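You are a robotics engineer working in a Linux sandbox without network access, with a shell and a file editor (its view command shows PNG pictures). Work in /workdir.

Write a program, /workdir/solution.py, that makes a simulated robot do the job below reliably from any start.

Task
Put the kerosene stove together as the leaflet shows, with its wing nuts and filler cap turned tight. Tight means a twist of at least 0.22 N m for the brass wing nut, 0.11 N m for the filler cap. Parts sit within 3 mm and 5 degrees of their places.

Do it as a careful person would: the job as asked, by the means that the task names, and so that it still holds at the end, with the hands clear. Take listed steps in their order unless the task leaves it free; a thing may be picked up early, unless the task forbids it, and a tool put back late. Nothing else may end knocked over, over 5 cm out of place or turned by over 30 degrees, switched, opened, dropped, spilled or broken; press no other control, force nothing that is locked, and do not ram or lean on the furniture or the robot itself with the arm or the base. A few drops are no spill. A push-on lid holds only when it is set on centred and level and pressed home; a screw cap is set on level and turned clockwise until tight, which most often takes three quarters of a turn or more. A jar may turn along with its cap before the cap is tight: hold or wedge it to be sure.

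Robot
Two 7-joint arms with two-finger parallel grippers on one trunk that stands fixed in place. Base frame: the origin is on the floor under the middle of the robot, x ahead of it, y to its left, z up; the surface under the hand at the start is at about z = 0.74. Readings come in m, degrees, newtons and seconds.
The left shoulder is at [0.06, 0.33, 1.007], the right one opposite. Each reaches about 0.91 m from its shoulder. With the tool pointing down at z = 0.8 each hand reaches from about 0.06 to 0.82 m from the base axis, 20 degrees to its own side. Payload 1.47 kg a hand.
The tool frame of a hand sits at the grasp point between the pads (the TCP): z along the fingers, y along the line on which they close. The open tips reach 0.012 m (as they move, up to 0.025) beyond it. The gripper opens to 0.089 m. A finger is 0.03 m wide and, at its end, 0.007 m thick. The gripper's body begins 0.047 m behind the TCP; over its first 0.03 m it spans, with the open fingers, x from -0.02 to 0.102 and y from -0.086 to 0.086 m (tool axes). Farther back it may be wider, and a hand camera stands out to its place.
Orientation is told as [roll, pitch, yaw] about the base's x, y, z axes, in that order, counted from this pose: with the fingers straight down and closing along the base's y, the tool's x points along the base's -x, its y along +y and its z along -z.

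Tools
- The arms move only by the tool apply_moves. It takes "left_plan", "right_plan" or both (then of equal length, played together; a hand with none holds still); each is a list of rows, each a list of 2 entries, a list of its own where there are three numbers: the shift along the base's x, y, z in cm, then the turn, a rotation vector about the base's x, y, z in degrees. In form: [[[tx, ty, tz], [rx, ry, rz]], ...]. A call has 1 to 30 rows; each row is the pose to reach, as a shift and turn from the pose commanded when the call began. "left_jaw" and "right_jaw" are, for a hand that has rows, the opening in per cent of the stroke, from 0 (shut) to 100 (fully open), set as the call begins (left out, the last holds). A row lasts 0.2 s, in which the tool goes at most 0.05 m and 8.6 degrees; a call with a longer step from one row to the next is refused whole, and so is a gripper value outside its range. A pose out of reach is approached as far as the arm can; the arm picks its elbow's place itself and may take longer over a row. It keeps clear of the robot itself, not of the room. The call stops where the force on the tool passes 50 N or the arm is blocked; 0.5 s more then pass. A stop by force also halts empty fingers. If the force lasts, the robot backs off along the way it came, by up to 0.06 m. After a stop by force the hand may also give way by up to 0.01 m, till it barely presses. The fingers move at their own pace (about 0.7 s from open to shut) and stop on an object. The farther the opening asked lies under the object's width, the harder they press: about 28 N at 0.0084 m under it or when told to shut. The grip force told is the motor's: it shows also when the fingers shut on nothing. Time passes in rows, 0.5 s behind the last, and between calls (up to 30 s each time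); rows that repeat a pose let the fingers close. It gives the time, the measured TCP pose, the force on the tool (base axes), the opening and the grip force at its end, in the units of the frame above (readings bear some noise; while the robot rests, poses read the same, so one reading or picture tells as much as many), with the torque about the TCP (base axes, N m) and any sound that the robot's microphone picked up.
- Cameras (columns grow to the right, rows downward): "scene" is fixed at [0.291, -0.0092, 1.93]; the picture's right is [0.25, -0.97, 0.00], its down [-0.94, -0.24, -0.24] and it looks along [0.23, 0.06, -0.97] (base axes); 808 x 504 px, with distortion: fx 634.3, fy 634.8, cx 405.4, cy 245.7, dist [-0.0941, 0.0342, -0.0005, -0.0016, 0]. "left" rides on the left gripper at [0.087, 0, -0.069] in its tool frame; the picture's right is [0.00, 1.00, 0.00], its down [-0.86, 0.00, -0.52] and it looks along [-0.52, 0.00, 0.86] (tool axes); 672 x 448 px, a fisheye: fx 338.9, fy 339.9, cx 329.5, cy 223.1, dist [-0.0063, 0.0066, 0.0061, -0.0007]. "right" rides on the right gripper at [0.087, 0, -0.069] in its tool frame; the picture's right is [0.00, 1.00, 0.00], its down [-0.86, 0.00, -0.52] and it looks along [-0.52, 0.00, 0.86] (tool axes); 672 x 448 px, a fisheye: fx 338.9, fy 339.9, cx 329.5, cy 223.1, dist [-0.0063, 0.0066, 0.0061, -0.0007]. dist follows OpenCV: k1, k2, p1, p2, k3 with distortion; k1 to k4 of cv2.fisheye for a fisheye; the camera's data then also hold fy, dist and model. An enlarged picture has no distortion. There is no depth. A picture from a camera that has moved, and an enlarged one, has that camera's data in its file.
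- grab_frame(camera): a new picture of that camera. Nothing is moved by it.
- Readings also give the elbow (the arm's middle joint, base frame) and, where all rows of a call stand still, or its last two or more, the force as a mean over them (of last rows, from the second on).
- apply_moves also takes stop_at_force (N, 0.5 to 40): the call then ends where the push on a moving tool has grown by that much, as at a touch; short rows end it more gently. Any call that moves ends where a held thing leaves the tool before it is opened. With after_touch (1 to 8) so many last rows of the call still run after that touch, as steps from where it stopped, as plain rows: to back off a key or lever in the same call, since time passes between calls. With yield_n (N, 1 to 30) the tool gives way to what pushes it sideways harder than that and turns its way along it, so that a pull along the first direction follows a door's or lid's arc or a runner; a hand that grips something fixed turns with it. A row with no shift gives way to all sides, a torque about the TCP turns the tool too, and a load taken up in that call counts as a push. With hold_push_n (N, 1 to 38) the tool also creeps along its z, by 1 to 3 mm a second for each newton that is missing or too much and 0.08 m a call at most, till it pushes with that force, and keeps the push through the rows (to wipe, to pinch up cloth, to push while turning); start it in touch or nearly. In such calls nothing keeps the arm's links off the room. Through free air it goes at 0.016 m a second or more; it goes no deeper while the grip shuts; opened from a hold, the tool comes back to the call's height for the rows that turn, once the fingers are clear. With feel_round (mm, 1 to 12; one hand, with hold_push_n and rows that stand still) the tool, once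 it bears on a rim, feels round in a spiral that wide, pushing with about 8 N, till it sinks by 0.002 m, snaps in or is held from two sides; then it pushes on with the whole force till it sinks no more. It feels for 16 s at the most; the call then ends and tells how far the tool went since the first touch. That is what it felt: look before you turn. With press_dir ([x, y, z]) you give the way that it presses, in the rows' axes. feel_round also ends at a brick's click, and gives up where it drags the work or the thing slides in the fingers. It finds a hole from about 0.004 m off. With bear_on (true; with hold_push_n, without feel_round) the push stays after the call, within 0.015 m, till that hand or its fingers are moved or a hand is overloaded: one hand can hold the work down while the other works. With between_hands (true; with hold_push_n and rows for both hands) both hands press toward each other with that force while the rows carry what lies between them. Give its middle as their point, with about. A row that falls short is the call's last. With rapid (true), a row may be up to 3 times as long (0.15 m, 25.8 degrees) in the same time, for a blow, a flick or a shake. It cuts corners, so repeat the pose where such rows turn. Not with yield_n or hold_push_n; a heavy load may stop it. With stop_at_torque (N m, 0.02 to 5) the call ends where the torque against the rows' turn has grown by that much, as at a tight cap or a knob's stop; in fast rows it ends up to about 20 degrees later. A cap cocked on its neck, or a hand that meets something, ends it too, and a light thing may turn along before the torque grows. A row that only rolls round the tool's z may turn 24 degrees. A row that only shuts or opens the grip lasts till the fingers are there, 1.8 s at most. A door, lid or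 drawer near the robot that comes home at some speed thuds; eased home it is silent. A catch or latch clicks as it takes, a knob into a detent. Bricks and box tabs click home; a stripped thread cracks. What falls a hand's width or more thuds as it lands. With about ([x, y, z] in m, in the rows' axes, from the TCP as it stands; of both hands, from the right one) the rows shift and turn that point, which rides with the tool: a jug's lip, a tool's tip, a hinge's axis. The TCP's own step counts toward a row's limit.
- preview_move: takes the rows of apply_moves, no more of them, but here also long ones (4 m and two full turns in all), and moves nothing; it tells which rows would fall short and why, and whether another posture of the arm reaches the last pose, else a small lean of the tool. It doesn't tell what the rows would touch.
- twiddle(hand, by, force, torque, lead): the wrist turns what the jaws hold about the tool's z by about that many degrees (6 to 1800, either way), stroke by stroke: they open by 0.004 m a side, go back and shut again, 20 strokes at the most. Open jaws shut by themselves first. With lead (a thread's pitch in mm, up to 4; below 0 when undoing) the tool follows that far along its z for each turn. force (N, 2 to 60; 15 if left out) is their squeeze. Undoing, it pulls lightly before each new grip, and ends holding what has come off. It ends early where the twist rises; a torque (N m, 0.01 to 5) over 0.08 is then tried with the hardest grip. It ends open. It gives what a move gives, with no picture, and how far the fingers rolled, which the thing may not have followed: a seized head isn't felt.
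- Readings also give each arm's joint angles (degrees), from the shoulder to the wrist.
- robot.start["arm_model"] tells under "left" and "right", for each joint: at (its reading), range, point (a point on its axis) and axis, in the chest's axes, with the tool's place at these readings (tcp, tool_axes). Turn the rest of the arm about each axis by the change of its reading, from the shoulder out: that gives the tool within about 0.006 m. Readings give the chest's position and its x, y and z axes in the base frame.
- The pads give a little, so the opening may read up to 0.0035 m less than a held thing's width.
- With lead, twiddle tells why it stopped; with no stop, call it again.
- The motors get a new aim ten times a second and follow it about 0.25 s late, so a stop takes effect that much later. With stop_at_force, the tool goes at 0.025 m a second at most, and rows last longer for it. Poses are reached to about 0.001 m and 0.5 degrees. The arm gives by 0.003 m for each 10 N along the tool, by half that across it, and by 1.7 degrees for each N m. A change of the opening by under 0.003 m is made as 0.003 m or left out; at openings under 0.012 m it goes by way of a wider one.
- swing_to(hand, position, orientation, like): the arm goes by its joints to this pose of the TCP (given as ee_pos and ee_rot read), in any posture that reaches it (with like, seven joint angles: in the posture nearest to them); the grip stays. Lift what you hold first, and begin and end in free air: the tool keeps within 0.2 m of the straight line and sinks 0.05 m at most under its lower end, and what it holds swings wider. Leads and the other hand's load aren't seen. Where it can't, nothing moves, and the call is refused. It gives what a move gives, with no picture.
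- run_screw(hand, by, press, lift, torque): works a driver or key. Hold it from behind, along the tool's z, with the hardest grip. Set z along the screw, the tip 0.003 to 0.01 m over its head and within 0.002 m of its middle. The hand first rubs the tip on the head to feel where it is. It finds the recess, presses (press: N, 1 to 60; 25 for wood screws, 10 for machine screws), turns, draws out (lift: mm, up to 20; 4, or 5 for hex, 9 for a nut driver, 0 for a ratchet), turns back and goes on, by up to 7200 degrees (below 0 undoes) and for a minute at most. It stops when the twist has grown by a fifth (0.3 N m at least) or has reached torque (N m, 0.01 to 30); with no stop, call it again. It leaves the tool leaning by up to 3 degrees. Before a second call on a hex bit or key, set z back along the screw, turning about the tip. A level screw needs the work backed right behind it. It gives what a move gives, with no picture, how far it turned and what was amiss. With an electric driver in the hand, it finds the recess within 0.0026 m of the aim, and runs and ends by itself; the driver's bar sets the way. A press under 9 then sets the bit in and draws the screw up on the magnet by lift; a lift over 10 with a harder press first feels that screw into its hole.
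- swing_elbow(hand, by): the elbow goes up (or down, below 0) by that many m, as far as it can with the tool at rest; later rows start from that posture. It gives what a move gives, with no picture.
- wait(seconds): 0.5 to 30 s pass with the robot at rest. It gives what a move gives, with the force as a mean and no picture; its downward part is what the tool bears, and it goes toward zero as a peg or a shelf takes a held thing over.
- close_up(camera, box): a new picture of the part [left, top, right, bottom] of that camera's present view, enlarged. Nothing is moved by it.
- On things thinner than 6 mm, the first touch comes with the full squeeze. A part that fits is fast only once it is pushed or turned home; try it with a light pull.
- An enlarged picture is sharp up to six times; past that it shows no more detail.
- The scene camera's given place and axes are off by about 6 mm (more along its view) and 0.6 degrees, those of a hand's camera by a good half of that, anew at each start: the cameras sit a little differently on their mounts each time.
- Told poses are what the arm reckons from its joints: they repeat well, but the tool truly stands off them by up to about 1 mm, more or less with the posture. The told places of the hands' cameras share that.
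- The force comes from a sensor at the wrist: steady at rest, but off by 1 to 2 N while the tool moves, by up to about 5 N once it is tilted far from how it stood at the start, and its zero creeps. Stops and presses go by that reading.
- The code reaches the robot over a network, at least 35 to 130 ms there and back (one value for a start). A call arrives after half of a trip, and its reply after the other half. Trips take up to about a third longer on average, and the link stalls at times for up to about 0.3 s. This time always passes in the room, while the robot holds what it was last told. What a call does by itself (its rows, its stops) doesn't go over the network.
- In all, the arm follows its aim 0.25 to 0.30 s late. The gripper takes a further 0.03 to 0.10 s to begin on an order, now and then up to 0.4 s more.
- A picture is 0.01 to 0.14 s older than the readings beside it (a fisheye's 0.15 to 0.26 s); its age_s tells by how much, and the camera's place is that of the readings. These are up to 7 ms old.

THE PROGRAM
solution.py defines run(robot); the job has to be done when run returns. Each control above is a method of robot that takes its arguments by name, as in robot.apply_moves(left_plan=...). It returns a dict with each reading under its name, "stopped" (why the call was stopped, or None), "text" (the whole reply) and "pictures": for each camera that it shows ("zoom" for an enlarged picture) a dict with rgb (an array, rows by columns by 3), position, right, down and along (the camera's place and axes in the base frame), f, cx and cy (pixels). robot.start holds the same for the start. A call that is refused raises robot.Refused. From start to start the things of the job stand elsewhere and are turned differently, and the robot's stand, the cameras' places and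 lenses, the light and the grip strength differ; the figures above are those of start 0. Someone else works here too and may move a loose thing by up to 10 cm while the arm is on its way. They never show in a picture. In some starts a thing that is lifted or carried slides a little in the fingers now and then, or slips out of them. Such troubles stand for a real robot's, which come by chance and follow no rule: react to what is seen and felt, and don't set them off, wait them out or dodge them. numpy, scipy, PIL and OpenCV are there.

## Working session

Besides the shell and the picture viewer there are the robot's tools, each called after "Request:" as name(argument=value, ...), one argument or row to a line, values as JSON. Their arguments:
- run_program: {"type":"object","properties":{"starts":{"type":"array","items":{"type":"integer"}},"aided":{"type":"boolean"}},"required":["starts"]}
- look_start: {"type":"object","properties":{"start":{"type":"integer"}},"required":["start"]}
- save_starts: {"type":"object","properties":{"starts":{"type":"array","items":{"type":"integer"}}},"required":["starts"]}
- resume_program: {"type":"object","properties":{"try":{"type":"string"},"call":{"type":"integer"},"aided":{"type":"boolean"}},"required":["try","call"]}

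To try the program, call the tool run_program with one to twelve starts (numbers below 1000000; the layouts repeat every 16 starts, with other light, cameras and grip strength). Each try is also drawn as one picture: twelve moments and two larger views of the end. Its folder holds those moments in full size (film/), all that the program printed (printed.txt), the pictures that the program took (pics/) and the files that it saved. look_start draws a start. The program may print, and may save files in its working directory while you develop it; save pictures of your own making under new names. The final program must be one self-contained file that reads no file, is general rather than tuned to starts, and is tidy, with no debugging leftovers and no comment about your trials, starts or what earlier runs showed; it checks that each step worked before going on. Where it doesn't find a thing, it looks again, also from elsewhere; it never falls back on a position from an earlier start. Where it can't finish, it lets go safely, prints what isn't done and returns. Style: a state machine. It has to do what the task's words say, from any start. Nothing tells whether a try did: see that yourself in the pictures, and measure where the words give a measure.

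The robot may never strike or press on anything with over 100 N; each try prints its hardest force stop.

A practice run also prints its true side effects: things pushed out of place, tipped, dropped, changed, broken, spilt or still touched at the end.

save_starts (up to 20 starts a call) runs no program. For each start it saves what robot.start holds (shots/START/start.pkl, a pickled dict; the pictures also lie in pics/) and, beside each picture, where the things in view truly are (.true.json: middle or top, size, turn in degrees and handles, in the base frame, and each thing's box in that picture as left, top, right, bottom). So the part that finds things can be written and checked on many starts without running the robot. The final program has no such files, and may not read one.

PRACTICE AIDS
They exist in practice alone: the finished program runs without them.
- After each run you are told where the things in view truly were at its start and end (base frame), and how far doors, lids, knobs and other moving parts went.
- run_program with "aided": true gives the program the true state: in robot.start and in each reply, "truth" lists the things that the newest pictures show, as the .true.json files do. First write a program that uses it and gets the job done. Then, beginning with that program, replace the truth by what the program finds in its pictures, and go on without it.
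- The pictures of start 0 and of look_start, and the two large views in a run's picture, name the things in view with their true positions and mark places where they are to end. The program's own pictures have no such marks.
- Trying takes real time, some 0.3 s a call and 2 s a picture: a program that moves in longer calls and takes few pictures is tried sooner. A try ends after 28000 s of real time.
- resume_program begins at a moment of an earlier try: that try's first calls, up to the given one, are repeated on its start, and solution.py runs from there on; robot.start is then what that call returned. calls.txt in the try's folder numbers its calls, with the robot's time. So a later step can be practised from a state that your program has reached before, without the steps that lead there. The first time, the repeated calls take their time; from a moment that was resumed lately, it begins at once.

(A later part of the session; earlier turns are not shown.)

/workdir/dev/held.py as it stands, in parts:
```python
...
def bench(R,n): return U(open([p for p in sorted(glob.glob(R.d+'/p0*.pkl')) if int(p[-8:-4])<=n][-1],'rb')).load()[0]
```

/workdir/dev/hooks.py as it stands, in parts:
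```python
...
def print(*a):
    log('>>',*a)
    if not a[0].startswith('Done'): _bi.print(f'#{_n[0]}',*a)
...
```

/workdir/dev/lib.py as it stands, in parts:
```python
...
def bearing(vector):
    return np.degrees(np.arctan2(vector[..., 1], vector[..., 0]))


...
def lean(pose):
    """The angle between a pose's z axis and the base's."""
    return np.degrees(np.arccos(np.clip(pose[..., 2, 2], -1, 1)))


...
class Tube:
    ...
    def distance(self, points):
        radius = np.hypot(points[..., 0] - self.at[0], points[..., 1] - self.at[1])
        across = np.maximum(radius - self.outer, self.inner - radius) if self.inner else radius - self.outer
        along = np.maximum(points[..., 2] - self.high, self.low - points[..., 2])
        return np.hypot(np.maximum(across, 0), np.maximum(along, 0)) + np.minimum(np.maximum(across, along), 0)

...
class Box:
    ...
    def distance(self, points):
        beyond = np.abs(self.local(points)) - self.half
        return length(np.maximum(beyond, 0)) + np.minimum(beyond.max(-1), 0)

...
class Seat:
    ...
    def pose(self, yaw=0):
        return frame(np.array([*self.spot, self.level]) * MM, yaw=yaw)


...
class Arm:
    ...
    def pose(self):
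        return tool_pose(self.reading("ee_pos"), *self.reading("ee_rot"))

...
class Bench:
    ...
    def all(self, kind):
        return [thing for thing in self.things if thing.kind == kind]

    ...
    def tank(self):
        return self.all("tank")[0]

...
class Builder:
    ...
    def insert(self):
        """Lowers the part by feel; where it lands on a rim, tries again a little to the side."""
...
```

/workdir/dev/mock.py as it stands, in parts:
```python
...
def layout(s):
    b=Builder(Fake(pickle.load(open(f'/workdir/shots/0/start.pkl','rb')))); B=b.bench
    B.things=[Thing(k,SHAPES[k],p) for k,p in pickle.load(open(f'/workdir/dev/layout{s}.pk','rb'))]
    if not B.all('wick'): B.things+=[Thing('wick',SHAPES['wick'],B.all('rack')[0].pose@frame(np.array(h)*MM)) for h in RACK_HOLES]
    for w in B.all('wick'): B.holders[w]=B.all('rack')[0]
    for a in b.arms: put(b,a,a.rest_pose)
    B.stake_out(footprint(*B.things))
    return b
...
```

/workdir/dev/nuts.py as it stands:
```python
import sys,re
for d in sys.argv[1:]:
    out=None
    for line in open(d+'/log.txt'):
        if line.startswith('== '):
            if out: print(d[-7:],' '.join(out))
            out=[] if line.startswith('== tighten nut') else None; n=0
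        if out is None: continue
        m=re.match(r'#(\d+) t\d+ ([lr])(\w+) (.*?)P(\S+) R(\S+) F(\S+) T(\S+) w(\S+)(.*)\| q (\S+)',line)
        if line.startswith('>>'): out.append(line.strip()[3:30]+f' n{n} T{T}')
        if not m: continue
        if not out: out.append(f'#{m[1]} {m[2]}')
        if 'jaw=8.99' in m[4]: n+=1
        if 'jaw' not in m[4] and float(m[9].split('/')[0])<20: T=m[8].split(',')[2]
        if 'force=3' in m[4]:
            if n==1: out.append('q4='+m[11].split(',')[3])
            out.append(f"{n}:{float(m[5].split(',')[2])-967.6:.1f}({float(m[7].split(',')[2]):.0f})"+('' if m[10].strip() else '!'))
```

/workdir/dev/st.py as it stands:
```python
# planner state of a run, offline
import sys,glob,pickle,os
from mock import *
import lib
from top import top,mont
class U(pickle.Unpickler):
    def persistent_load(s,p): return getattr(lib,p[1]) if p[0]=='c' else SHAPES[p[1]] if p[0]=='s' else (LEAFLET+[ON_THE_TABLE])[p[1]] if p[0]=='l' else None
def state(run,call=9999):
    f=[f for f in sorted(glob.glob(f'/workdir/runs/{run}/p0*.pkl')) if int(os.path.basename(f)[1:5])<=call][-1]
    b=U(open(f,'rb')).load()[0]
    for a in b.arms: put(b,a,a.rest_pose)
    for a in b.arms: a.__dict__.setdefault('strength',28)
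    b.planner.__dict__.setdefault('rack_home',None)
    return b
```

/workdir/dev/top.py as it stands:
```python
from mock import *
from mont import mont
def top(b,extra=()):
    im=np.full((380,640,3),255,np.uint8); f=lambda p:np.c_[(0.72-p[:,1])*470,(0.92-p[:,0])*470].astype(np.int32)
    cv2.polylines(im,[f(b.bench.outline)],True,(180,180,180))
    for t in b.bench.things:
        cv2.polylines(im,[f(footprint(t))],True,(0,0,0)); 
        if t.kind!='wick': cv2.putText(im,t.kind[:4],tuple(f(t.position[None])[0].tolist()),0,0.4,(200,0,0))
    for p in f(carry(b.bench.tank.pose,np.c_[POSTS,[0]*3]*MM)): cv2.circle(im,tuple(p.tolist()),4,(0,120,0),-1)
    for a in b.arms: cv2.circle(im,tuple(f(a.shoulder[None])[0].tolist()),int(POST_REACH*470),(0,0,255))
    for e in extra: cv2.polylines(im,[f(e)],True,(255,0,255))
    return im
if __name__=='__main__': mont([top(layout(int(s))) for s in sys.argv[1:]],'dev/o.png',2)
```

```bash
cd /workdir/dev && cat > /tmp/t70.py <<'EOF'
import sys; sys.path.insert(0,'/workdir/dev')
from st import *
for s in (6,70,86,38):
    b=layout(s); d=b.bench.all('dipstick')[0]; r=b.bench.all('rack')[0]; p=b.bench.all('plate')[0]
    print(s,d.middle*1000,bearing(d.pose[:3,2]),lean(d.pose),'rack',r.position*1000,r.distance(d.skin).min()*1000,'plate',p.distance(d.skin).min()*1000, b.bench.tank.position, bearing(b.bench.tank.pose[:3,0]))
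EOF
python /tmp/t70.py; ls -la layout70.pk layout6.pk layout86.pk
```

```text
6 [ 820.308 -559.755  745.716] 158.73346510135323 82.99811704001988 rack [418.681 382.107 739.917] 50.0 plate 50.0 [0.591 0.132 0.74 ] -89.78383264989398
-rw-r--r-- 1 agent agent 3328 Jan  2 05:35 layout6.pk
-rw-r--r-- 1 agent agent 2166 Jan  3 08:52 layout70.pk
-rw-r--r-- 1 agent agent 3328 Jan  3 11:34 layout86.pkTraceback (most recent call last):
  File "/tmp/t70.py", line 4, in <module>
    b=layout(s); d=b.bench.all('dipstick')[0]; r=b.bench.all('rack')[0]; p=b.bench.all('plate')[0]
                   ~~~~~~~~~~~~~~~~~~~~~~~^^^
IndexError: list index out of range
```

Request:
run_program(
  starts=[112,113,114,115,116,117,118,119,120,121,122,123],
)

```text
start 112: the program ran to its end; ended at 1300 s after 671 calls; force stops 0; side effects: none; picture: runs/050_start112/film.png
truly, at the start (base frame, m): stove tank middle [0.564, 0.181, 0.845], turned -74.0 degrees; stove wick middle [0.374, 0.5, 0.778], turned -93.0 degrees; stove wick middle [0.372, 0.468, 0.778], turned -93.0 degrees; stove wick middle [0.371, 0.436, 0.778], turned -93.0 degrees; stove wick middle [0.369, 0.404, 0.778], turned -93.0 degrees; stove wick middle [0.367, 0.372, 0.778], turned -93.0 degrees; stove wick middle [0.366, 0.34, 0.778], turned -93.0 degrees; fuel dipstick middle [0.347, 0.597, 0.746], turned -128.0 degrees; narrow flame sleeve middle [0.434, -0.197, 0.774], turned -118.0 degrees; flame spreader middle [0.531, -0.257, 0.754], turned 176.0 degrees; wide flame sleeve middle [0.506, -0.381, 0.779], turned 106.0 degrees; stove chimney middle [0.384, -0.048, 0.782], turned -88.0 degrees; stove top plate middle [0.564, 0.492, 0.746], turned 102.0 degrees; pan ring middle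 [0.605, -0.1, 0.76], turned -84.0 degrees; brass wing nut middle [0.391, 0.222, 0.749], turned -73.0 degrees; brass wing nut middle [0.366, 0.089, 0.749], turned -141.0 degrees
truly, at the end (base frame, m): stove tank middle [0.564, 0.181, 0.845], turned -74.0 degrees; stove wick middle [0.573, 0.148, 0.83], turned -75.0 degrees; stove wick middle [0.531, 0.189, 0.83], turned 165.0 degrees; stove wick middle [0.54, 0.156, 0.83], turned 164.0 degrees; fuel dipstick middle [0.631, 0.115, 0.825], turned -180.0 degrees; flame spreader middle [0.565, 0.181, 0.912], turned 131.0 degrees; wide flame sleeve middle [0.563, 0.18, 0.877], turned -69.0 degrees; stove chimney middle [0.564, 0.181, 0.88], turned -133.0 degrees; stove top plate middle [0.564, 0.181, 0.936], turned 46.0 degrees; pan ring middle [0.555, 0.178, 0.946], turned -164.0 degrees; brass wing nut middle [0.656, 0.207, 0.942], turned 178.0 degrees; brass wing nut middle [0.54, 0.088, 0.942], turned -129.0 degrees; brass wing nut middle [0.495, 0.248, 0.942], turned 103.0 degrees; filler cap middle [0.474, 0.155, 0.811], turned 134.0 degrees; wick block middle [0.37, 0.41, 0.755], turned -93.0 degrees
#671 The stove is put together.

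start 113: the program ran to its end; ended at 1533 s after 791 calls; force stops 0; side effects: none; picture: runs/050_start113/film.png
truly, at the start (base frame, m): stove tank middle [0.411, 0.009, 0.845], turned -88.0 degrees; stove wick middle [0.299, 0.357, 0.778], turned -89.0 degrees; stove wick middle [0.299, 0.325, 0.778], turned -89.0 degrees; stove wick middle [0.299, 0.293, 0.778], turned -89.0 degrees; stove wick middle [0.3, 0.261, 0.778], turned -89.0 degrees; stove wick middle [0.3, 0.229, 0.778], turned -89.0 degrees; stove wick middle [0.3, 0.197, 0.778], turned -89.0 degrees; fuel dipstick middle [0.233, 0.414, 0.746], turned -82.0 degrees; narrow flame sleeve middle [0.406, -0.406, 0.774], turned 67.0 degrees; flame spreader middle [0.501, -0.43, 0.754], turned 51.0 degrees; wide flame sleeve middle [0.284, -0.437, 0.779], turned -92.0 degrees; stove chimney middle [0.301, -0.273, 0.782], turned -112.0 degrees; stove top plate middle [0.553, 0.31, 0.746], turned -166.0 degrees; pan ring middle [0.518, -0.229, 0.76], turned -84.0 degrees; brass wing nut middle [0.301, 0.428, 0.749], turned -2.0 degrees; brass wing nut middle [0.243, 0.109, 0.749], turned -87.0 degrees
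truly, at the end (base frame, m): stove tank middle [0.409, 0.008, 0.845], turned -89.0 degrees; stove wick middle [0.41, -0.025, 0.83], turned 96.0 degrees; stove wick middle [0.408, 0.043, 0.83], turned 92.0 degrees; stove wick middle [0.38, 0.025, 0.83], turned 92.0 degrees; stove wick middle [0.38, -0.009, 0.83], turned -151.0 degrees; fuel dipstick middle [0.457, -0.073, 0.825], turned 166.0 degrees; narrow flame sleeve middle [0.41, 0.009, 0.872], turned 83.0 degrees; flame spreader middle [0.41, 0.008, 0.912], turned 66.0 degrees; wide flame sleeve middle [0.41, 0.009, 0.877], turned -61.0 degrees; stove chimney middle [0.409, 0.009, 0.88], turned 159.0 degrees; stove top plate middle [0.408, 0.009, 0.936], turned 151.0 degrees; pan ring middle [0.406, -0.001, 0.946], turned -107.0 degrees; brass wing nut middle [0.36, 0.091, 0.942], turned -79.0 degrees; brass wing nut middle [0.505, 0.01, 0.942], turned 162.0 degrees; brass wing nut middle [0.362, -0.075, 0.942], turned -138.0 degrees; filler cap middle [0.316, 0.007, 0.811], turned 84.0 degrees
#420 Setback: the plate doesn't sit in its place.
#791 The stove is put together.

start 114: the program ran to its end; ended at 1491 s after 755 calls; force stops 0; side effects: none; picture: runs/050_start114/film.png
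truly, at the start (base frame, m): stove tank middle [0.638, 0.076, 0.845], turned 178.0 degrees; stove wick middle [0.441, 0.343, 0.778], turned -89.0 degrees; stove wick middle [0.441, 0.311, 0.778], turned -89.0 degrees; stove wick middle [0.442, 0.279, 0.778], turned -89.0 degrees; stove wick middle [0.443, 0.247, 0.778], turned -89.0 degrees; stove wick middle [0.443, 0.215, 0.778], turned -89.0 degrees; stove wick middle [0.444, 0.183, 0.778], turned -89.0 degrees; fuel dipstick middle [0.36, 0.344, 0.745], turned 79.0 degrees; narrow flame sleeve middle [0.561, -0.472, 0.774], turned 175.0 degrees; flame spreader middle [0.659, -0.42, 0.754], turned 173.0 degrees; wide flame sleeve middle [0.469, -0.336, 0.779], turned 19.0 degrees; stove chimney middle [0.42, -0.188, 0.782], turned 166.0 degrees; stove top plate middle [0.711, 0.405, 0.746], turned -116.0 degrees; pan ring middle [0.651, -0.251, 0.76], turned 6.0 degrees; brass wing nut middle [0.409, 0.017, 0.749], turned 39.0 degrees; brass wing nut middle [0.483, 0.007, 0.749], turned -67.0 degrees
truly, at the end (base frame, m): stove tank middle [0.616, 0.104, 0.845], turned -177.0 degrees; stove wick middle [0.582, 0.102, 0.83], turned -177.0 degrees; stove wick middle [0.6, 0.074, 0.83], turned -131.0 degrees; stove wick middle [0.65, 0.106, 0.83], turned -27.0 degrees; stove wick middle [0.631, 0.135, 0.83], turned -118.0 degrees; stove wick middle [0.597, 0.133, 0.83], turned -72.0 degrees; fuel dipstick middle [0.536, 0.053, 0.825], turned 122.0 degrees; narrow flame sleeve middle [0.616, 0.104, 0.872], turned -47.0 degrees; flame spreader middle [0.616, 0.104, 0.912], turned -69.0 degrees; wide flame sleeve middle [0.615, 0.105, 0.877], turned 9.0 degrees; stove chimney middle [0.615, 0.105, 0.88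], turned -161.0 degrees; stove top plate middle [0.616, 0.106, 0.936], turned -177.0 degrees; pan ring middle [0.608, 0.108, 0.946], turned 165.0 degrees; brass wing nut middle [0.53, 0.148, 0.942], turned 138.0 degrees; brass wing nut middle [0.62, 0.008, 0.942], turned -130.0 degrees; brass wing nut middle [0.696, 0.157, 0.942], turned -166.0 degrees
#294 Setback: the spreader didn't come up with the hand.
#330 Setback: the wide sleeve didn't come up with the hand.
#755 The stove is put together.

start 115: the program ran to its end; ended at 1774 s after 883 calls; force stops 0; side effects: none; picture: runs/050_start115/film.png
truly, at the start (base frame, m): stove tank middle [0.725, 0.15, 0.845], turned -90.0 degrees; stove wick middle [0.571, 0.518, 0.778], turned -80.0 degrees; stove wick middle [0.577, 0.487, 0.778], turned -80.0 degrees; stove wick middle [0.583, 0.455, 0.778], turned -80.0 degrees; stove wick middle [0.588, 0.424, 0.778], turned -80.0 degrees; stove wick middle [0.594, 0.392, 0.778], turned -80.0 degrees; stove wick middle [0.6, 0.361, 0.778], turned -80.0 degrees; fuel dipstick middle [0.707, 0.34, 0.746], turned -172.0 degrees; narrow flame sleeve middle [0.627, -0.342, 0.774], turned 107.0 degrees; flame spreader middle [0.779, -0.343, 0.754], turned 126.0 degrees; wide flame sleeve middle [0.614, -0.222, 0.779], turned 15.0 degrees; stove chimney middle [0.607, -0.067, 0.782], turned -82.0 degrees; stove top plate middle [0.787, 0.519, 0.746], turned -178.0 degrees; pan ring middle [0.814, -0.117, 0.76], turned -94.0 degrees; brass wing nut middle [0.84, 0.329, 0.749], turned -114.0 degrees; brass wing nut middle [0.558, 0.276, 0.749], turned -145.0 degrees
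truly, at the end (base frame, m): stove tank middle [0.602, 0.158, 0.845], turned -90.0 degrees; stove wick middle [0.601, 0.124, 0.83], turned -88.0 degrees; stove wick middle [0.631, 0.14, 0.83], turned 150.0 degrees; stove wick middle [0.631, 0.175, 0.83], turned 29.0 degrees; stove wick middle [0.602, 0.192, 0.83], turned -90.0 degrees; stove wick middle [0.572, 0.175, 0.83], turned 151.0 degrees; stove wick middle [0.572, 0.141, 0.83], turned 42.0 degrees; fuel dipstick middle [0.649, 0.076, 0.825], turned 165.0 degrees; narrow flame sleeve middle [0.602, 0.158, 0.872], turned -118.0 degrees; flame spreader middle [0.602, 0.158, 0.912], turned 141.0 degrees; wide flame sleeve middle [0.601, 0.158, 0.877], turned 115.0 degrees; stove chimney middle [0.602, 0.157, 0.88], turned -97.0 degrees; stove top plate middle [0.602, 0.159, 0.936], turned 30.0 degrees; pan ring middle [0.609, 0.154, 0.946], turned -36.0 degrees; brass wing nut middle [0.698, 0.157, 0.942], turned -124.0 degrees; brass wing nut middle [0.553, 0.075, 0.942], turned 35.0 degrees
#90 Setback: the right hand was stopped on its way (stopped in row 22 (right hand): the held thing left the tool; the commanded pose is now the measured one).
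#238 The tank stands elsewhere now.
#433 Setback: the plate didn't come up with the hand.
#575 Setback: the nut isn't where it was.
#597 Setback: the nut didn't come up with the hand.
#883 The stove is put together.

start 116: the program ran to its end; ended at 1524 s after 790 calls; force stops 0; side effects: none; picture: runs/050_start116/film.png
truly, at the start (base frame, m): stove tank middle [0.498, 0.05, 0.845], turned -94.0 degrees; stove wick middle [0.342, 0.406, 0.778], turned -88.0 degrees; stove wick middle [0.342, 0.374, 0.778], turned -88.0 degrees; stove wick middle [0.343, 0.342, 0.778], turned -88.0 degrees; stove wick middle [0.344, 0.31, 0.778], turned -88.0 degrees; stove wick middle [0.345, 0.278, 0.778], turned -88.0 degrees; stove wick middle [0.346, 0.246, 0.778], turned -88.0 degrees; fuel dipstick middle [0.312, 0.467, 0.746], turned 71.0 degrees; narrow flame sleeve middle [0.463, -0.431, 0.774], turned 41.0 degrees; flame spreader middle [0.551, -0.403, 0.754], turned 112.0 degrees; wide flame sleeve middle [0.342, -0.399, 0.779], turned 42.0 degrees; stove chimney middle [0.335, -0.161, 0.782], turned -95.0 degrees; stove top plate middle [0.583, 0.352, 0.746], turned -77.0 degrees; pan ring middle [0.552, -0.216, 0.76], turned -95.0 degrees; brass wing nut middle [0.409, 0.457, 0.749], turned -62.0 degrees; brass wing nut middle [0.33, 0.099, 0.749], turned 156.0 degrees
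truly, at the end (base frame, m): stove tank middle [0.498, 0.05, 0.845], turned -94.0 degrees; stove wick middle [0.496, 0.016, 0.83], turned 87.0 degrees; stove wick middle [0.526, 0.031, 0.83], turned 147.0 degrees; stove wick middle [0.529, 0.065, 0.83], turned 22.0 degrees; stove wick middle [0.5, 0.084, 0.83], turned 86.0 degrees; stove wick middle [0.468, 0.035, 0.83], turned 175.0 degrees; fuel dipstick middle [0.54, -0.035, 0.825], turned 176.0 degrees; narrow flame sleeve middle [0.498, 0.05, 0.872], turned -52.0 degrees; flame spreader middle [0.499, 0.05, 0.912], turned -178.0 degrees; wide flame sleeve middle [0.498, 0.05, 0.877], turned -22.0 degrees; stove chimney middle [0.499, 0.05, 0.88], turned 69.0 degrees; stove top plate middle [0.498, 0.052, 0.936], turned -94.0 degrees; pan ring middle [0.506, 0.046, 0.946], turned -40.0 degrees; brass wing nut middle [0.456, 0.136, 0.942], turned -98.0 degrees; brass wing nut middle [0.594, 0.044, 0.942], turned 145.0 degrees; brass wing nut middle [0.445, -0.03, 0.942], turned -149.0 degrees
#616 Setback: the nut isn't where it was.
#790 The stove is put together.

start 117: the program ran to its end; ended at 1397 s after 740 calls; force stops 0; side effects: none; picture: runs/050_start117/film.png
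truly, at the start (base frame, m): stove tank middle [0.482, 0.057, 0.845], turned -90.0 degrees; stove wick middle [0.335, 0.479, 0.778], turned -82.0 degrees; stove wick middle [0.34, 0.448, 0.778], turned -82.0 degrees; stove wick middle [0.344, 0.416, 0.778], turned -82.0 degrees; stove wick middle [0.348, 0.384, 0.778], turned -82.0 degrees; stove wick middle [0.353, 0.353, 0.778], turned -82.0 degrees; stove wick middle [0.357, 0.321, 0.778], turned -82.0 degrees; fuel dipstick middle [0.324, 0.311, 0.746], turned -170.0 degrees; narrow flame sleeve middle [0.439, -0.412, 0.774], turned -22.0 degrees; flame spreader middle [0.544, -0.424, 0.754], turned 110.0 degrees; wide flame sleeve middle [0.324, -0.384, 0.779], turned -16.0 degrees; stove chimney middle [0.342, -0.165, 0.782], turned -92.0 degrees; stove top plate middle [0.551, 0.331, 0.746], turned 93.0 degrees; pan ring middle [0.548, -0.226, 0.76], turned -102.0 degrees; brass wing nut middle [0.283, 0.193, 0.749], turned -19.0 degrees; brass wing nut middle [0.318, -0.029, 0.749], turned 110.0 degrees
truly, at the end (base frame, m): stove tank middle [0.482, 0.057, 0.845], turned -90.0 degrees; stove wick middle [0.483, 0.091, 0.83], turned -89.0 degrees; stove wick middle [0.453, 0.073, 0.83], turned 147.0 degrees; stove wick middle [0.453, 0.04, 0.83], turned 165.0 degrees; fuel dipstick middle [0.53, -0.025, 0.825], turned 109.0 degrees; narrow flame sleeve middle [0.482, 0.056, 0.872], turned -112.0 degrees; flame spreader middle [0.483, 0.056, 0.912], turned 125.0 degrees; wide flame sleeve middle [0.482, 0.056, 0.877], turned -31.0 degrees; stove chimney middle [0.483, 0.056, 0.88], turned -166.0 degrees; stove top plate middle [0.482, 0.057, 0.936], turned 31.0 degrees; pan ring middle [0.481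, 0.065, 0.946], turned 107.0 degrees; brass wing nut middle [0.435, -0.026, 0.942], turned -142.0 degrees; brass wing nut middle [0.578, 0.057, 0.942], turned 161.0 degrees; brass wing nut middle [0.434, 0.14, 0.942], turned -76.0 degrees; filler cap middle [0.389, 0.057, 0.811], turned 119.0 degrees; wick block middle [0.371, 0.392, 0.755], turned -72.0 degrees
#740 The stove is put together.

start 118: the program ran to its end; ended at 1426 s after 728 calls; force stops 0; side effects: none; picture: runs/050_start118/film.png
truly, at the start (base frame, m): stove tank middle [0.59, 0.128, 0.845], turned -90.0 degrees; stove wick middle [0.426, 0.47, 0.778], turned -94.0 degrees; stove wick middle [0.423, 0.438, 0.778], turned -94.0 degrees; stove wick middle [0.421, 0.406, 0.778], turned -94.0 degrees; stove wick middle [0.418, 0.374, 0.778], turned -94.0 degrees; stove wick middle [0.416, 0.342, 0.778], turned -94.0 degrees; stove wick middle [0.413, 0.31, 0.778], turned -94.0 degrees; fuel dipstick middle [0.455, 0.434, 0.746], turned 164.0 degrees; narrow flame sleeve middle [0.543, -0.365, 0.774], turned -111.0 degrees; flame spreader middle [0.698, -0.393, 0.754], turned -163.0 degrees; wide flame sleeve middle [0.464, -0.256, 0.779], turned -78.0 degrees; stove chimney middle [0.432, -0.109, 0.782], turned -85.0 degrees; stove top plate middle [0.66, 0.447, 0.746], turned -114.0 degrees; pan ring middle [0.656, -0.182, 0.76], turned -101.0 degrees; brass wing nut middle [0.41, 0.198, 0.749], turned -52.0 degrees; brass wing nut middle [0.39, 0.122, 0.749], turned 37.0 degrees
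truly, at the end (base frame, m): stove tank middle [0.59, 0.128, 0.845], turned -90.0 degrees; stove wick middle [0.619, 0.145, 0.83], turned -164.0 degrees; stove wick middle [0.59, 0.163, 0.83], turned -56.0 degrees; stove wick middle [0.561, 0.146, 0.83], turned -61.0 degrees; fuel dipstick middle [0.636, 0.046, 0.825], turned 135.0 degrees; narrow flame sleeve middle [0.591, 0.129, 0.872], turned 23.0 degrees; flame spreader middle [0.591, 0.129, 0.912], turned -30.0 degrees; wide flame sleeve middle [0.589, 0.128, 0.877], turned -154.0 degrees; stove chimney middle [0.59, 0.128, 0.88], turned -24.0 degrees; stove top plate middle [0.589, 0.128, 0.936], turned -90.0 degrees; pan ring middle [0.595, 0.123, 0.946], turned -37.0 degrees; brass wing nut middle [0.541, 0.046, 0.942], turned -139.0 degrees; brass wing nut middle [0.542, 0.212, 0.942], turned 102.0 degrees; brass wing nut middle [0.686, 0.128, 0.942], turned 161.0 degrees; filler cap middle [0.497, 0.129, 0.811], turned -100.0 degrees; wick block middle [0.405, 0.361, 0.755], turned -85.0 degrees
#506 Setback: the fingers didn't close on the nut as they should.
#510 The nut stands elsewhere now.
#728 The stove is put together.

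start 119: the program ran to its end; ended at 1617 s after 806 calls; force stops 0; side effects: none; picture: runs/050_start119/film.png
truly, at the start (base frame, m): stove tank middle [0.625, 0.05, 0.845], turned -90.0 degrees; stove wick middle [0.503, 0.401, 0.778], turned -91.0 degrees; stove wick middle [0.502, 0.369, 0.778], turned -91.0 degrees; stove wick middle [0.502, 0.337, 0.778], turned -91.0 degrees; stove wick middle [0.501, 0.305, 0.778], turned -91.0 degrees; stove wick middle [0.5, 0.273, 0.778], turned -91.0 degrees; stove wick middle [0.499, 0.241, 0.778], turned -91.0 degrees; fuel dipstick middle [0.424, 0.472, 0.746], turned -138.0 degrees; narrow flame sleeve middle [0.773, -0.458, 0.774], turned 50.0 degrees; flame spreader middle [0.593, -0.445, 0.754], turned -96.0 degrees; wide flame sleeve middle [0.515, -0.323, 0.779], turned 160.0 degrees; stove chimney middle [0.503, -0.15, 0.782], turned -90.0 degrees; stove top plate middle [0.698, 0.352, 0.746], turned 163.0 degrees; pan ring middle [0.705, -0.215, 0.76], turned -80.0 degrees; brass wing nut middle [0.428, 0.177, 0.749], turned 95.0 degrees; brass wing nut middle [0.473, 0.127, 0.749], turned -39.0 degrees
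truly, at the end (base frame, m): stove tank middle [0.562, 0.049, 0.845], turned -90.0 degrees; stove wick middle [0.562, 0.015, 0.83], turned -83.0 degrees; stove wick middle [0.592, 0.032, 0.83], turned 150.0 degrees; stove wick middle [0.592, 0.067, 0.83], turned 35.0 degrees; stove wick middle [0.563, 0.084, 0.83], turned 91.0 degrees; stove wick middle [0.533, 0.066, 0.83], turned 151.0 degrees; stove wick middle [0.533, 0.032, 0.83], turned 36.0 degrees; fuel dipstick middle [0.61, -0.032, 0.825], turned 135.0 degrees; narrow flame sleeve middle [0.562, 0.049, 0.872], turned 36.0 degrees; flame spreader middle [0.561, 0.049, 0.912], turned 175.0 degrees; wide flame sleeve middle [0.562, 0.049, 0.877], turned 176.0 degrees; stove chimney middle [0.562, 0.049, 0.88], turned -61.0 degrees; stove top plate middle [0.564, 0.05, 0.936], turned 150.0 degrees; pan ring middle [0.561, 0.042, 0.946], turned -108.0 degrees; brass wing nut middle [0.514, 0.132, 0.942], turned -82.0 degrees; brass wing nut middle [0.658, 0.049, 0.942], turned -16.0 degrees
#243 Setback: the left hand has no free way.
#244 Setback: the left hand has no free way.
#454 Setback: the fingers didn't close on the nut as they should.
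#656 Setback: the nut isn't where it was.
#806 The stove is put together.

start 120: the program ran to its end; ended at 1495 s after 759 calls; force stops 0; side effects: none; picture: runs/050_start120/film.png
truly, at the start (base frame, m): stove tank middle [0.505, 0.015, 0.845], turned -89.0 degrees; stove wick middle [0.376, 0.421, 0.778], turned -81.0 degrees; stove wick middle [0.381, 0.39, 0.778], turned -81.0 degrees; stove wick middle [0.385, 0.358, 0.778], turned -81.0 degrees; stove wick middle [0.39, 0.327, 0.778], turned -81.0 degrees; stove wick middle [0.395, 0.295, 0.778], turned -81.0 degrees; stove wick middle [0.4, 0.263, 0.778], turned -81.0 degrees; fuel dipstick middle [0.332, 0.453, 0.746], turned 117.0 degrees; narrow flame sleeve middle [0.397, -0.494, 0.774], turned -129.0 degrees; flame spreader middle [0.617, -0.436, 0.754], turned -27.0 degrees; wide flame sleeve middle [0.408, -0.353, 0.779], turned -80.0 degrees; stove chimney middle [0.386, -0.186, 0.782], turned -89.0 degrees; stove top plate middle [0.617, 0.37, 0.746], turned -119.0 degrees; pan ring middle [0.594, -0.24, 0.76], turned -98.0 degrees; brass wing nut middle [0.342, -0.086, 0.749], turned -64.0 degrees; brass wing nut middle [0.314, 0.25, 0.749], turned 94.0 degrees
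truly, at the end (base frame, m): stove tank middle [0.505, 0.014, 0.845], turned -89.0 degrees; stove wick middle [0.505, 0.048, 0.83], turned 92.0 degrees; stove wick middle [0.476, 0.031, 0.83], turned -29.0 degrees; stove wick middle [0.476, -0.003, 0.83], turned 43.0 degrees; fuel dipstick middle [0.554, -0.067, 0.825], turned -164.0 degrees; narrow flame sleeve middle [0.506, 0.015, 0.872], turned 141.0 degrees; flame spreader middle [0.506, 0.014, 0.912], turned 18.0 degrees; wide flame sleeve middle [0.505, 0.014, 0.877], turned -109.0 degrees; stove chimney middle [0.505, 0.015, 0.88], turned -72.0 degrees; stove top plate middle [0.505, 0.016, 0.936], turned 151.0 degrees; pan ring middle [0.502, 0.024, 0.946], turned 108.0 degrees; brass wing nut middle [0.456, 0.097, 0.942], turned -75.0 degrees; brass wing nut middle [0.459, -0.07, 0.942], turned 34.0 degrees; brass wing nut middle [0.601, 0.016, 0.942], turned 164.0 degrees; filler cap middle [0.412, 0.013, 0.811], turned 26.0 degrees; wick block middle [0.388, 0.332, 0.755], turned -81.0 degrees
#297 Setback: the spreader didn't come up with the hand.
#759 The stove is put together.

start 121: the program ran to its end; ended at 1444 s after 740 calls; force stops 0; side effects: none; picture: runs/050_start121/film.png
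truly, at the start (base frame, m): stove tank middle [0.575, 0.2, 0.845], turned -90.0 degrees; stove wick middle [0.406, 0.577, 0.778], turned -86.0 degrees; stove wick middle [0.408, 0.545, 0.778], turned -86.0 degrees; stove wick middle [0.41, 0.513, 0.778], turned -86.0 degrees; stove wick middle [0.412, 0.481, 0.778], turned -86.0 degrees; stove wick middle [0.414, 0.449, 0.778], turned -86.0 degrees; stove wick middle [0.416, 0.417, 0.778], turned -86.0 degrees; fuel dipstick middle [0.477, 0.528, 0.746], turned 81.0 degrees; narrow flame sleeve middle [0.517, -0.271, 0.774], turned 130.0 degrees; flame spreader middle [0.645, -0.268, 0.754], turned 37.0 degrees; wide flame sleeve middle [0.398, -0.212, 0.779], turned 161.0 degrees; stove chimney middle [0.457, -0.006, 0.782], turned -85.0 degrees; stove top plate middle [0.68, 0.489, 0.746], turned -25.0 degrees; pan ring middle [0.65, -0.073, 0.76], turned -80.0 degrees; brass wing nut middle [0.419, 0.255, 0.749], turned 142.0 degrees; brass wing nut middle [0.498, -0.202, 0.749], turned 154.0 degrees
truly, at the end (base frame, m): stove tank middle [0.575, 0.2, 0.845], turned -90.0 degrees; stove wick middle [0.575, 0.166, 0.83], turned 97.0 degrees; stove wick middle [0.604, 0.183, 0.83], turned 131.0 degrees; stove wick middle [0.604, 0.217, 0.83], turned -151.0 degrees; stove wick middle [0.546, 0.183, 0.83], turned -151.0 degrees; fuel dipstick middle [0.622, 0.118, 0.825], turned 135.0 degrees; narrow flame sleeve middle [0.575, 0.2, 0.872], turned -93.0 degrees; flame spreader middle [0.575, 0.2, 0.912], turned 172.0 degrees; wide flame sleeve middle [0.575, 0.2, 0.877], turned 101.0 degrees; stove chimney middle [0.575, 0.2, 0.88], turned 37.0 degrees; stove top plate middle [0.574, 0.199, 0.936],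 turned -90.0 degrees; pan ring middle [0.571, 0.19, 0.946], turned -108.0 degrees; brass wing nut middle [0.671, 0.2, 0.942], turned -29.0 degrees; brass wing nut middle [0.527, 0.117, 0.942], turned -150.0 degrees; brass wing nut middle [0.527, 0.283, 0.942], turned -90.0 degrees; filler cap middle [0.482, 0.2, 0.811], turned 140.0 degrees
#262 Setback: the narrow sleeve didn't come up with the hand.
#740 The stove is put together.

start 122: the program ran to its end; ended at 1311 s after 691 calls; force stops 0; side effects: none; picture: runs/050_start122/film.png
truly, at the start (base frame, m): stove tank middle [0.564, 0.117, 0.845], turned -97.0 degrees; stove wick middle [0.361, 0.513, 0.778], turned -85.0 degrees; stove wick middle [0.364, 0.481, 0.778], turned -85.0 degrees; stove wick middle [0.367, 0.449, 0.778], turned -85.0 degrees; stove wick middle [0.369, 0.417, 0.778], turned -85.0 degrees; stove wick middle [0.372, 0.385, 0.778], turned -85.0 degrees; stove wick middle [0.374, 0.353, 0.778], turned -85.0 degrees; fuel dipstick middle [0.318, -0.029, 0.746], turned -74.0 degrees; narrow flame sleeve middle [0.593, -0.286, 0.774], turned 74.0 degrees; flame spreader middle [0.447, -0.374, 0.754], turned 18.0 degrees; wide flame sleeve middle [0.386, -0.228, 0.779], turned 103.0 degrees; stove chimney middle [0.408, -0.094, 0.782], turned -178.0 degrees; stove top plate middle [0.595, 0.439, 0.746], turned 95.0 degrees; pan ring middle [0.602, -0.127, 0.76], turned -85.0 degrees; brass wing nut middle [0.36, 0.247, 0.749], turned -164.0 degrees; brass wing nut middle [0.356, 0.197, 0.749], turned -23.0 degrees
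truly, at the end (base frame, m): stove tank middle [0.564, 0.117, 0.845], turned -97.0 degrees; stove wick middle [0.56, 0.083, 0.83], turned 83.0 degrees; stove wick middle [0.591, 0.096, 0.83], turned 143.0 degrees; stove wick middle [0.533, 0.103, 0.83], turned 143.0 degrees; fuel dipstick middle [0.601, 0.03, 0.825], turned 143.0 degrees; narrow flame sleeve middle [0.564, 0.117, 0.872], turned -158.0 degrees; flame spreader middle [0.564, 0.117, 0.912], turned -48.0 degrees; wide flame sleeve middle [0.563, 0.116, 0.877], turned 96.0 degrees; stove chimney middle [0.564, 0.117, 0.88], turned -35.0 degrees; stove top plate middle [0.564, 0.115, 0.936], turned 143.0 degrees; pan ring middle [0.559, 0.107, 0.946], turned -115.0 degrees; brass wing nut middle [0.659, 0.105, 0.942], turned 154.0 degrees; brass wing nut middle [0.526, 0.205, 0.942], turned 5.0 degrees; brass wing nut middle [0.506, 0.04, 0.942], turned 33.0 degrees; filler cap middle [0.472, 0.128, 0.811], turned 96.0 degrees; wick block middle [0.368, 0.423, 0.755], turned -86.0 degrees
#691 The stove is put together.

start 123: the program ran to its end; ended at 1588 s after 803 calls; force stops 0; side effects: none; picture: runs/050_start123/film.png
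truly, at the start (base frame, m): stove tank middle [0.714, 0.162, 0.845], turned -89.0 degrees; stove wick middle [0.561, 0.54, 0.778], turned -94.0 degrees; stove wick middle [0.559, 0.508, 0.778], turned -94.0 degrees; stove wick middle [0.557, 0.476, 0.778], turned -94.0 degrees; stove wick middle [0.555, 0.444, 0.778], turned -94.0 degrees; stove wick middle [0.552, 0.412, 0.778], turned -94.0 degrees; stove wick middle [0.55, 0.38, 0.778], turned -94.0 degrees; fuel dipstick middle [0.513, 0.386, 0.746], turned -9.0 degrees; narrow flame sleeve middle [0.635, -0.354, 0.774], turned -13.0 degrees; flame spreader middle [0.773, -0.327, 0.754], turned -127.0 degrees; wide flame sleeve middle [0.589, -0.207, 0.779], turned -80.0 degrees; stove chimney middle [0.619, -0.061, 0.782], turned -93.0 degrees; stove top plate middle [0.755, 0.42, 0.746], turned -90.0 degrees; pan ring middle [0.814, -0.156, 0.76], turned -93.0 degrees; brass wing nut middle [0.682, 0.583, 0.749], turned -80.0 degrees; brass wing nut middle [0.559, 0.249, 0.749], turned 36.0 degrees
truly, at the end (base frame, m): stove tank middle [0.605, 0.174, 0.845], turned -96.0 degrees; stove wick middle [0.601, 0.14, 0.83], turned 82.0 degrees; stove wick middle [0.632, 0.154, 0.83], turned 146.0 degrees; stove wick middle [0.636, 0.187, 0.83], turned -160.0 degrees; stove wick middle [0.609, 0.207, 0.83], turned -96.0 degrees; stove wick middle [0.577, 0.194, 0.83], turned 144.0 degrees; stove wick middle [0.574, 0.16, 0.83], turned -21.0 degrees; fuel dipstick middle [0.643, 0.087, 0.825], turned 159.0 degrees; narrow flame sleeve middle [0.606, 0.174, 0.872], turned 116.0 degrees; flame spreader middle [0.606, 0.173, 0.912], turned -132.0 degrees; wide flame sleeve middle [0.605, 0.173, 0.877],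 turned -149.0 degrees; stove chimney middle [0.605, 0.173, 0.88], turned -85.0 degrees; stove top plate middle [0.605, 0.174, 0.936], turned -96.0 degrees; pan ring middle [0.611, 0.168, 0.946], turned -42.0 degrees; brass wing nut middle [0.701, 0.163, 0.942], turned -123.0 degrees; brass wing nut middle [0.548, 0.096, 0.942], turned 35.0 degrees
#74 Setback: the fingers didn't close on the nut as they should.
#78 The nut stands elsewhere now.
#803 The stove is put together.
```

```bash
cd /workdir && for d in runs/050_*; do [ -d $d/kept ] || cp -al $d/pics $d/kept; done; cp -r src bak/src_050; df -h /workdir | tail -1; python dev/nuts.py runs/050_* | cut -c1-200; grep -c "HOOK ERROR" runs/050_*/log.txt | tr '\n' ' '; grep -h -o "SOUND.*|" runs/050_*/log.txt | sort | uniq -c
```

```text
/dev/vda        252G  8.1G   74G  10% /
tart112 #395 l Done: nut. n13 T0.35
tart112 #484 l Done: nut. n13 T0.35
tart112 #582 l Done: nut. n13 T0.48
tart113 #468 r Done: nut. n13 T0.37
tart113 #576 l Done: nut. n13 T0.37
tart113 #680 l Done: nut. n13 T0.34
tart114 #442 r Done: nut. n13 T0.49
tart114 #548 l Done: nut. n13 T0.34
tart114 #653 l Done: nut. n13 T0.32
tart115 #482 l Done: nut. n13 T0.35
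tart115 #633 r Done: nut. n13 T0.35
tart115 #784 l Done: nut. n13 T0.42
tart116 #417 l Done: nut. n13 T0.57
tart116 #522 l Done: nut. n13 T0.54
tart116 #688 r Done: nut. n13 T0.40
tart117 #430 l Done: nut. n13 T0.34
tart117 #536 l Done: nut. n13 T0.34
tart117 #637 r Done: nut. n13 T0.42
tart118 #419 l Done: nut. n13 T0.34
tart118 #528 l Done: nut. n13 T0.35
tart118 #628 r Done: nut. n13 T0.37
tart119 #474 l Done: nut. n13 T0.33
tart119 #569 l Done: nut. n13 T0.42
tart119 #708 l Done: nut. n13 T0.40
tart120 #428 l Done: nut. n13 T0.37
tart120 #535 l Done: nut. n13 T0.35
tart120 #649 r Done: nut. n13 T0.45
tart121 #412 l Done: nut. n13 T0.52
tart121 #526 l Done: nut. n13 T0.46
tart121 #638 l Done: nut. n13 T0.56
tart122 #382 l Done: nut. n13 T0.37
tart122 #486 l Done: nut. n13 T0.36
tart122 #589 r Done: nut. n13 T0.37
tart123 #481 l Done: nut. n13 T0.50
tart123 #578 r Done: nut. n13 T0.40
tart123 #699 l Done: nut. n13 T0.38
runs/050_start112/log.txt:0 runs/050_start113/log.txt:0 runs/050_start114/log.txt:0 runs/050_start115/log.txt:0 runs/050_start116/log.txt:0 runs/050_start117/log.txt:0 runs/050_start118/log.txt:0 runs/050_start119/log.txt:0 runs/050_start120/log.txt:0 runs/050_start121/log.txt:0 runs/050_start122/log.txt:0 runs/050_start123/log.txt:0       1 SOUND heard: thud |
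```

```bash
cd /workdir/dev && cat seg.sh; X='xxxx' ./seg.sh 050_start113 392 452 150 | cut -c1-150
```

```text
#!/bin/bash
# seg.sh dir from to [width]: log between call numbers
awk -v a=$2 -v b=$3 '/^#[0-9]+ /{n=substr($1,2)+0} n>=a&&n<=b' /workdir/runs/$1/log.txt | sed -E 's/ *\| q .*//; s/ +/ /g; s/-0\.0+([, ])/0\1/g; s/([ ,RFTdrs])0\.0+([, ])/\10\2/g' | grep -vE "${X:-^$}" | cut -c1-${4:-140}
#392 t758 l7 force=4 P323.6,7.4,962.2 R17.0,-1.4,91.1 F-1.3,-0.1,1.3 T0.15,-0.09,0.16 w58.4/28
#393 t760 l2 force=4 P323.5,7.4,959.0 R17.1,-1.4,91.5 F0.1,-1.7,-2.2 T0.03,-0.03,0.25 w58.4/28 the force on the tool chan
#394 t760 l1 P323.8,8.0,973.4 R17.0,-1.1,90.9 F-1.2,0.1,-2.6 T-0.01,0.06,0.02 w58.4/28
#395 t761 l1 P324.1,9.1,973.1 R17.0,-0.5,90.4 F-1.2,0.2,-1.9 T-0.03,0.03,0.03 w58.4/27
#396 t763 l7 force=4 P324.3,8.3,963.2 R16.3,-0.4,90.5 F-1.2,0.3,1.0 T-0.01,-0.47,0.07 w58.4/28
#397 t764 l2 force=4 P324.2,8.7,957.4 R16.1,-0.5,90.5 F-2.2,0.2,2.7 T-0.01,-0.64,0.13 w58.4/27
#398 t765 l2 P323.4,9.1,973.5 R17.4,-0.4,90.4 F-0.9,0,-2.0 T-0.01,0.06,0.01 w58.0/28
#399 t766 l1 P323.7,5.9,973.4 R17.4,-0.5,90.4 F-0.9,0.2,-1.8 T-0.04,0.05,0.02 w58.0/27
#400 t768 l7 force=4 P323.5,5.4,961.3 R17.3,-0.4,90.4 F-0.9,-0.3,-1.6 T0.03,0.05,0 w58.0/28
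#401 t769 l2 force=4 P324.4,5.0,957.5 R16.3,-0.4,90.4 F-0.7,0.1,1.4 T0.04,-0.56,0.03 w58.0/26
#402 t771 l2 P323.8,4.6,972.7 R17.3,-0.4,90.4 F-1.4,-0.1,-2.1 T0.01,-0.01,0.01 w58.0/27
#403 t773 l1 P322.4,8.4,973.5 R17.3,-0.4,90.4 F-1.1,-0.1,-2.0 T0.01,0.02,0 w58.0/27
#404 t775 l7 force=4 P322.8,7.9,961.3 R17.2,-0.3,90.7 F1.0,-0.5,-1.5 T-0.17,-0.07,0.19 w58.0/27
#405 t776 l2 force=4 P323.0,7.8,958.3 R16.5,-0.4,90.5 F-1.2,-0.1,-0.6 T-0.02,-0.29,0.05 w58.0/27 the force on the tool chan
== release plate real 954
#406 t777 l1 jaw=81.6 P323.2,7.8,958.3 R17.0,-0.3,90.5 F-1.5,0.1,0.6 T-0.03,-0.26,0.02 w72.4/0
#407 t778 l3 P322.4,8.1,990.2 R17.1,-0.4,90.5 F-1.1,0.1,0.8 T-0.02,-0.21,0.01 w72.4/0
== check plate real 956
 find_exactly look_at_guide tank M(0.38,64) d0.4,0.2,0 r0,0,-0.1 s-0.0
 fit looks_seated plate M(0.34,101) d1.0,-0.8,-0.9 r-0.9,0.6,-1.5 s-0.0
#409 t781 l9 jaw=100 P425.0,85.1,1037.3 R25.5,45.0,119.9 F-0.9,0,-1.1 T-0.10,-0.11,0.12 w88.8/0
 fit look_at_stove tank M(0.51,423) d0.4,-0.9,0 r0,0.0,-0.4 s-0.2
 find_exactly look_at_guide tank M(0.58,192) d-0.9,-0.4,0 r0,0,-0.1 s0.1
 fit looks_seated plate M(0.21,91) d-0.4,-0.2,4.0 r0.2,-1.7,0.7 s0.0
#412 t785 l14 jaw=100 P365.1,-67.3,1163.7 R0.8,-0.1,60.2 F-0.6,-0.2,-0.2 T0.04,-0.11,0.01 w88.8/0
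 fit look_at_stove tank M(0.55,330) d-1.3,-1.8,0 r0,0,-0.2 s-0.0
 find_exactly look_at_guide tank M(0.59,113) d-1.1,0.4,0 r0,0,0 s0.1
 fit looks_seated plate M(0.28,132) d1.6,1.3,1.3 r2.9,-1.9,0.1 s-0.4
#415 t788 l7 jaw=100 P346.2,85.7,1159.5 R-24.4,15.1,20.1 F-1.0,0.1,-0.7 T-0.07,-0.15,0.09 w88.8/0
 fit look_at_stove tank M(0.53,344) d0.3,-0.3,0 r0,0,-0.3 s0.0
 find_exactly look_at_guide tank M(0.57,128) d-0.3,1.2,0 r0,0,-0.1 s0.3
 fit looks_seated plate M(0.27,135) d-0.3,0.3,2.8 r0.8,-1.0,-0.1 s0.1
#418 t793 l17 jaw=100 P432.3,-8.3,1178.8 R0.6,14.8,140.0 F-0.5,-0.4,-1.3 T0.03,-0.12,0.04 w88.8/0
 fit look_at_stove tank M(0.56,497) d0.4,-0.2,0 r0,0,-0.1 s-0.1
 find_exactly look_at_guide tank M(0.72,269) d-1.0,-0.4,0 r0,0,0.0 s-0.2
 fit looks_seated plate M(0.40,187) d-0.3,-0.1,5.0 r0.4,-2.4,-0.5 s0.1
>> Setback: the plate doesn't sit in its place.
== recover plate real 974
#421 t794 l1 jaw=100 P432.2,-8.2,1178.9 R0.6,14.8,139.9 F-0.4,-0.2,-1.3 T0,-0.11,0.03 w88.8/0
== seek plate real 974
#422 t798 l14 jaw=100 P392.5,-20.3,1035.8 R0.7,30.0,-119.9 F0.3,-1.0,-0.3 T0.16,0.02,0.08 w88.8/0
#424 t804 l25 jaw=100 P248.9,-37.6,987.2 R-24.3,0.1,60.0 F0.4,-0.5,-1.6 T0.03,-0.05,0.03 w88.8/0
#426 t807 l12 jaw=100 P427.3,-156.5,987.7 R-24.2,0,140.1 F-0.2,-0.9,-0.9 T0.17,-0.08,0.04 w88.8/0
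 search best plate 0 []
#428 t813 l20 jaw=100 P465.7,29.1,1019.8 R0.9,45.0,20.1 F-2.4,0.1,1.7 T0.05,-0.44,0.09 w88.8/0
#430 t816 l11 jaw=100 P325.5,-21.9,1157.9 R0.4,0.1,20.0 F-0.8,-0.6,0.3 T0.08,-0.14,0.01 w88.8/0
 find_lie confirm plate M(0.74,677) d1.8,-1.7,13.8 r7.4,-3.8,-1.5 s-0.3
 fit_at_rest confirm plate M(0.81,319) d-0.2,0.3,0.1 r0,0,-0.2 s0.8
 fit_at_rest confirm plate M(0.82,420) d0.1,-0.2,0.1 r-0.1,0,-0.3 s1.0
== plan plate real 997
 errand plate right seat 0.9 -16,8,-111 -> -17,0,-109 cpu 1
== fetch plate real 998
#432 t827 l24 P346.9,446.9,1160.1 R1.0,0.1,-157.8 F-0.7,-0.6,0.1 T0.08,-0.13,0.01 w88.8/0
#433 t828 rswing_to P370.3,-329.6,1160.2 R0.2,0,179.9 F0.4,0.1,-0.5 T0,0.09,0.01 w12.7/0
#434 t832 r14 jaw=89.9 P328.3,35.5,1052.5 R-15.9,8.1,-110.7 F0.6,-0.3,-0.7 T0.07,0.13,0.02 w79.6/0
 fit review tank M(0.60,331) d1.2,0.6,0 r0,0.0,0.4 s0.1
 fit review plate M(0.77,266) d0,0.4,0.1 r0,0,0.1 s0.6
 find_near fetch plate M(0.76,319) d-0.1,0.3,0.1 r0,0,-0.3 s0.6
== pick plate real 1008
#437 t833 r1 P329.3,36.4,1052.6 R-15.9,8.1,-110.7 F0.5,0,-0.8 T0.04,0.11,0.02 w79.6/0
#438 t838 r20 force=4 P329.4,36.1,957.0 R-15.9,8.1,-110.8 F0.6,-0.1,-0.5 T0.05,0.12,0.02 w79.6/0
#439 t840 r1 jaw=0 P328.9,36.1,957.3 R-15.9,8.2,-110.8 F0.2,0,-0.7 T0.27,0.30,0.06 w58.4/28
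#440 t842 r7 P328.5,36.2,1053.0 R-16.0,8.3,-110.8 F0.6,-0.3,-3.6 T0.16,0.36,0.01 w58.4/28
== aim plate real 1019
#441 t843 r4 P326.5,36.3,991.8 R-16.9,0.1,-109.2 F0.6,-0.1,-3.7 T0.12,0.37,0 w58.4/28
 fit look_at_stove tank M(0.67,146) d0.8,1.1,0 r0,0.0,0.1 s-0.2
#443 t844 r2 P327.6,36.8,987.4 R-16.9,0.1,-109.3 F0.4,0,-3.5 T0.09,0.34,0.02 w58.4/28
 find_held look_at_load plate M(0.79,143) d0.6,0,0.0 r0,0.3,-0.3 s0.0
 find_exactly look_at_guide tank M(0.81,22) d0.5,0.2,0 r0,0,0 s0.0
== insert plate real 1024
#445 t846 r2 P327.7,37.1,971.9 R-17.1,-0.3,-109.2 F0.2,0,-3.6 T0.11,0.31,0.01 w58.4/28
#446 t848 r7 force=4 P328.2,37.5,960.1 R-17.1,-0.4,-109.3 F0.3,0,-3.9 T0.10,0.33,0.01 w58.4/28
#447 t849 r2 force=4 P327.7,36.9,955.5 R-17.0,-0.3,-109.3 F0.3,-0.1,-3.8 T0.11,0.33,0.01 w58.4/27
== release plate real 1029
#448 t850 r1 jaw=81.6 P328.0,37.4,955.1 R-17.0,-0.3,-109.3 F0.6,0.1,-1.2 T0,0.15,0.02 w72.4/0
#449 t852 r3 P328.0,36.7,987.5 R-17.0,-0.3,-109.3 F0.6,0.1,-1.2 T0.02,0.16,0.01 w72.4/0
== check plate real 1031
 find_exactly look_at_guide tank M(0.67,57) d-1.0,0.1,0 r0,0,0.0 s-0.0
 fit looks_seated plate M(0.83,217) d-0.4,0.7,1.1 r-0.3,-0.2,0.4 s0.1
>> Done: plate.
== plan nut real 1032
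 errand nut right seat 2.3 -0,-0,-87 -> 0,0,-179 cpu 1
== fetch nut real 1033
#451 t855 r10 jaw=29.2 P243.5,108.9,861.5 R0,-0.1,-87.3 F0.3,0.2,-0.4 T-0.01,0.07,0.01 w25.6/0
 fit review tank M(0.69,63) d1.7,-1.2,0 r0,0.0,-0.3 s0.0
 fit review nut M(0.96,175) d0.5,0.4,0 r0,0,0.5 s-1.3
 find_near fetch nut M(0.93,168) d0.8,-0.2,0 r0,0,0 s0.1
== pick nut real 1038
```

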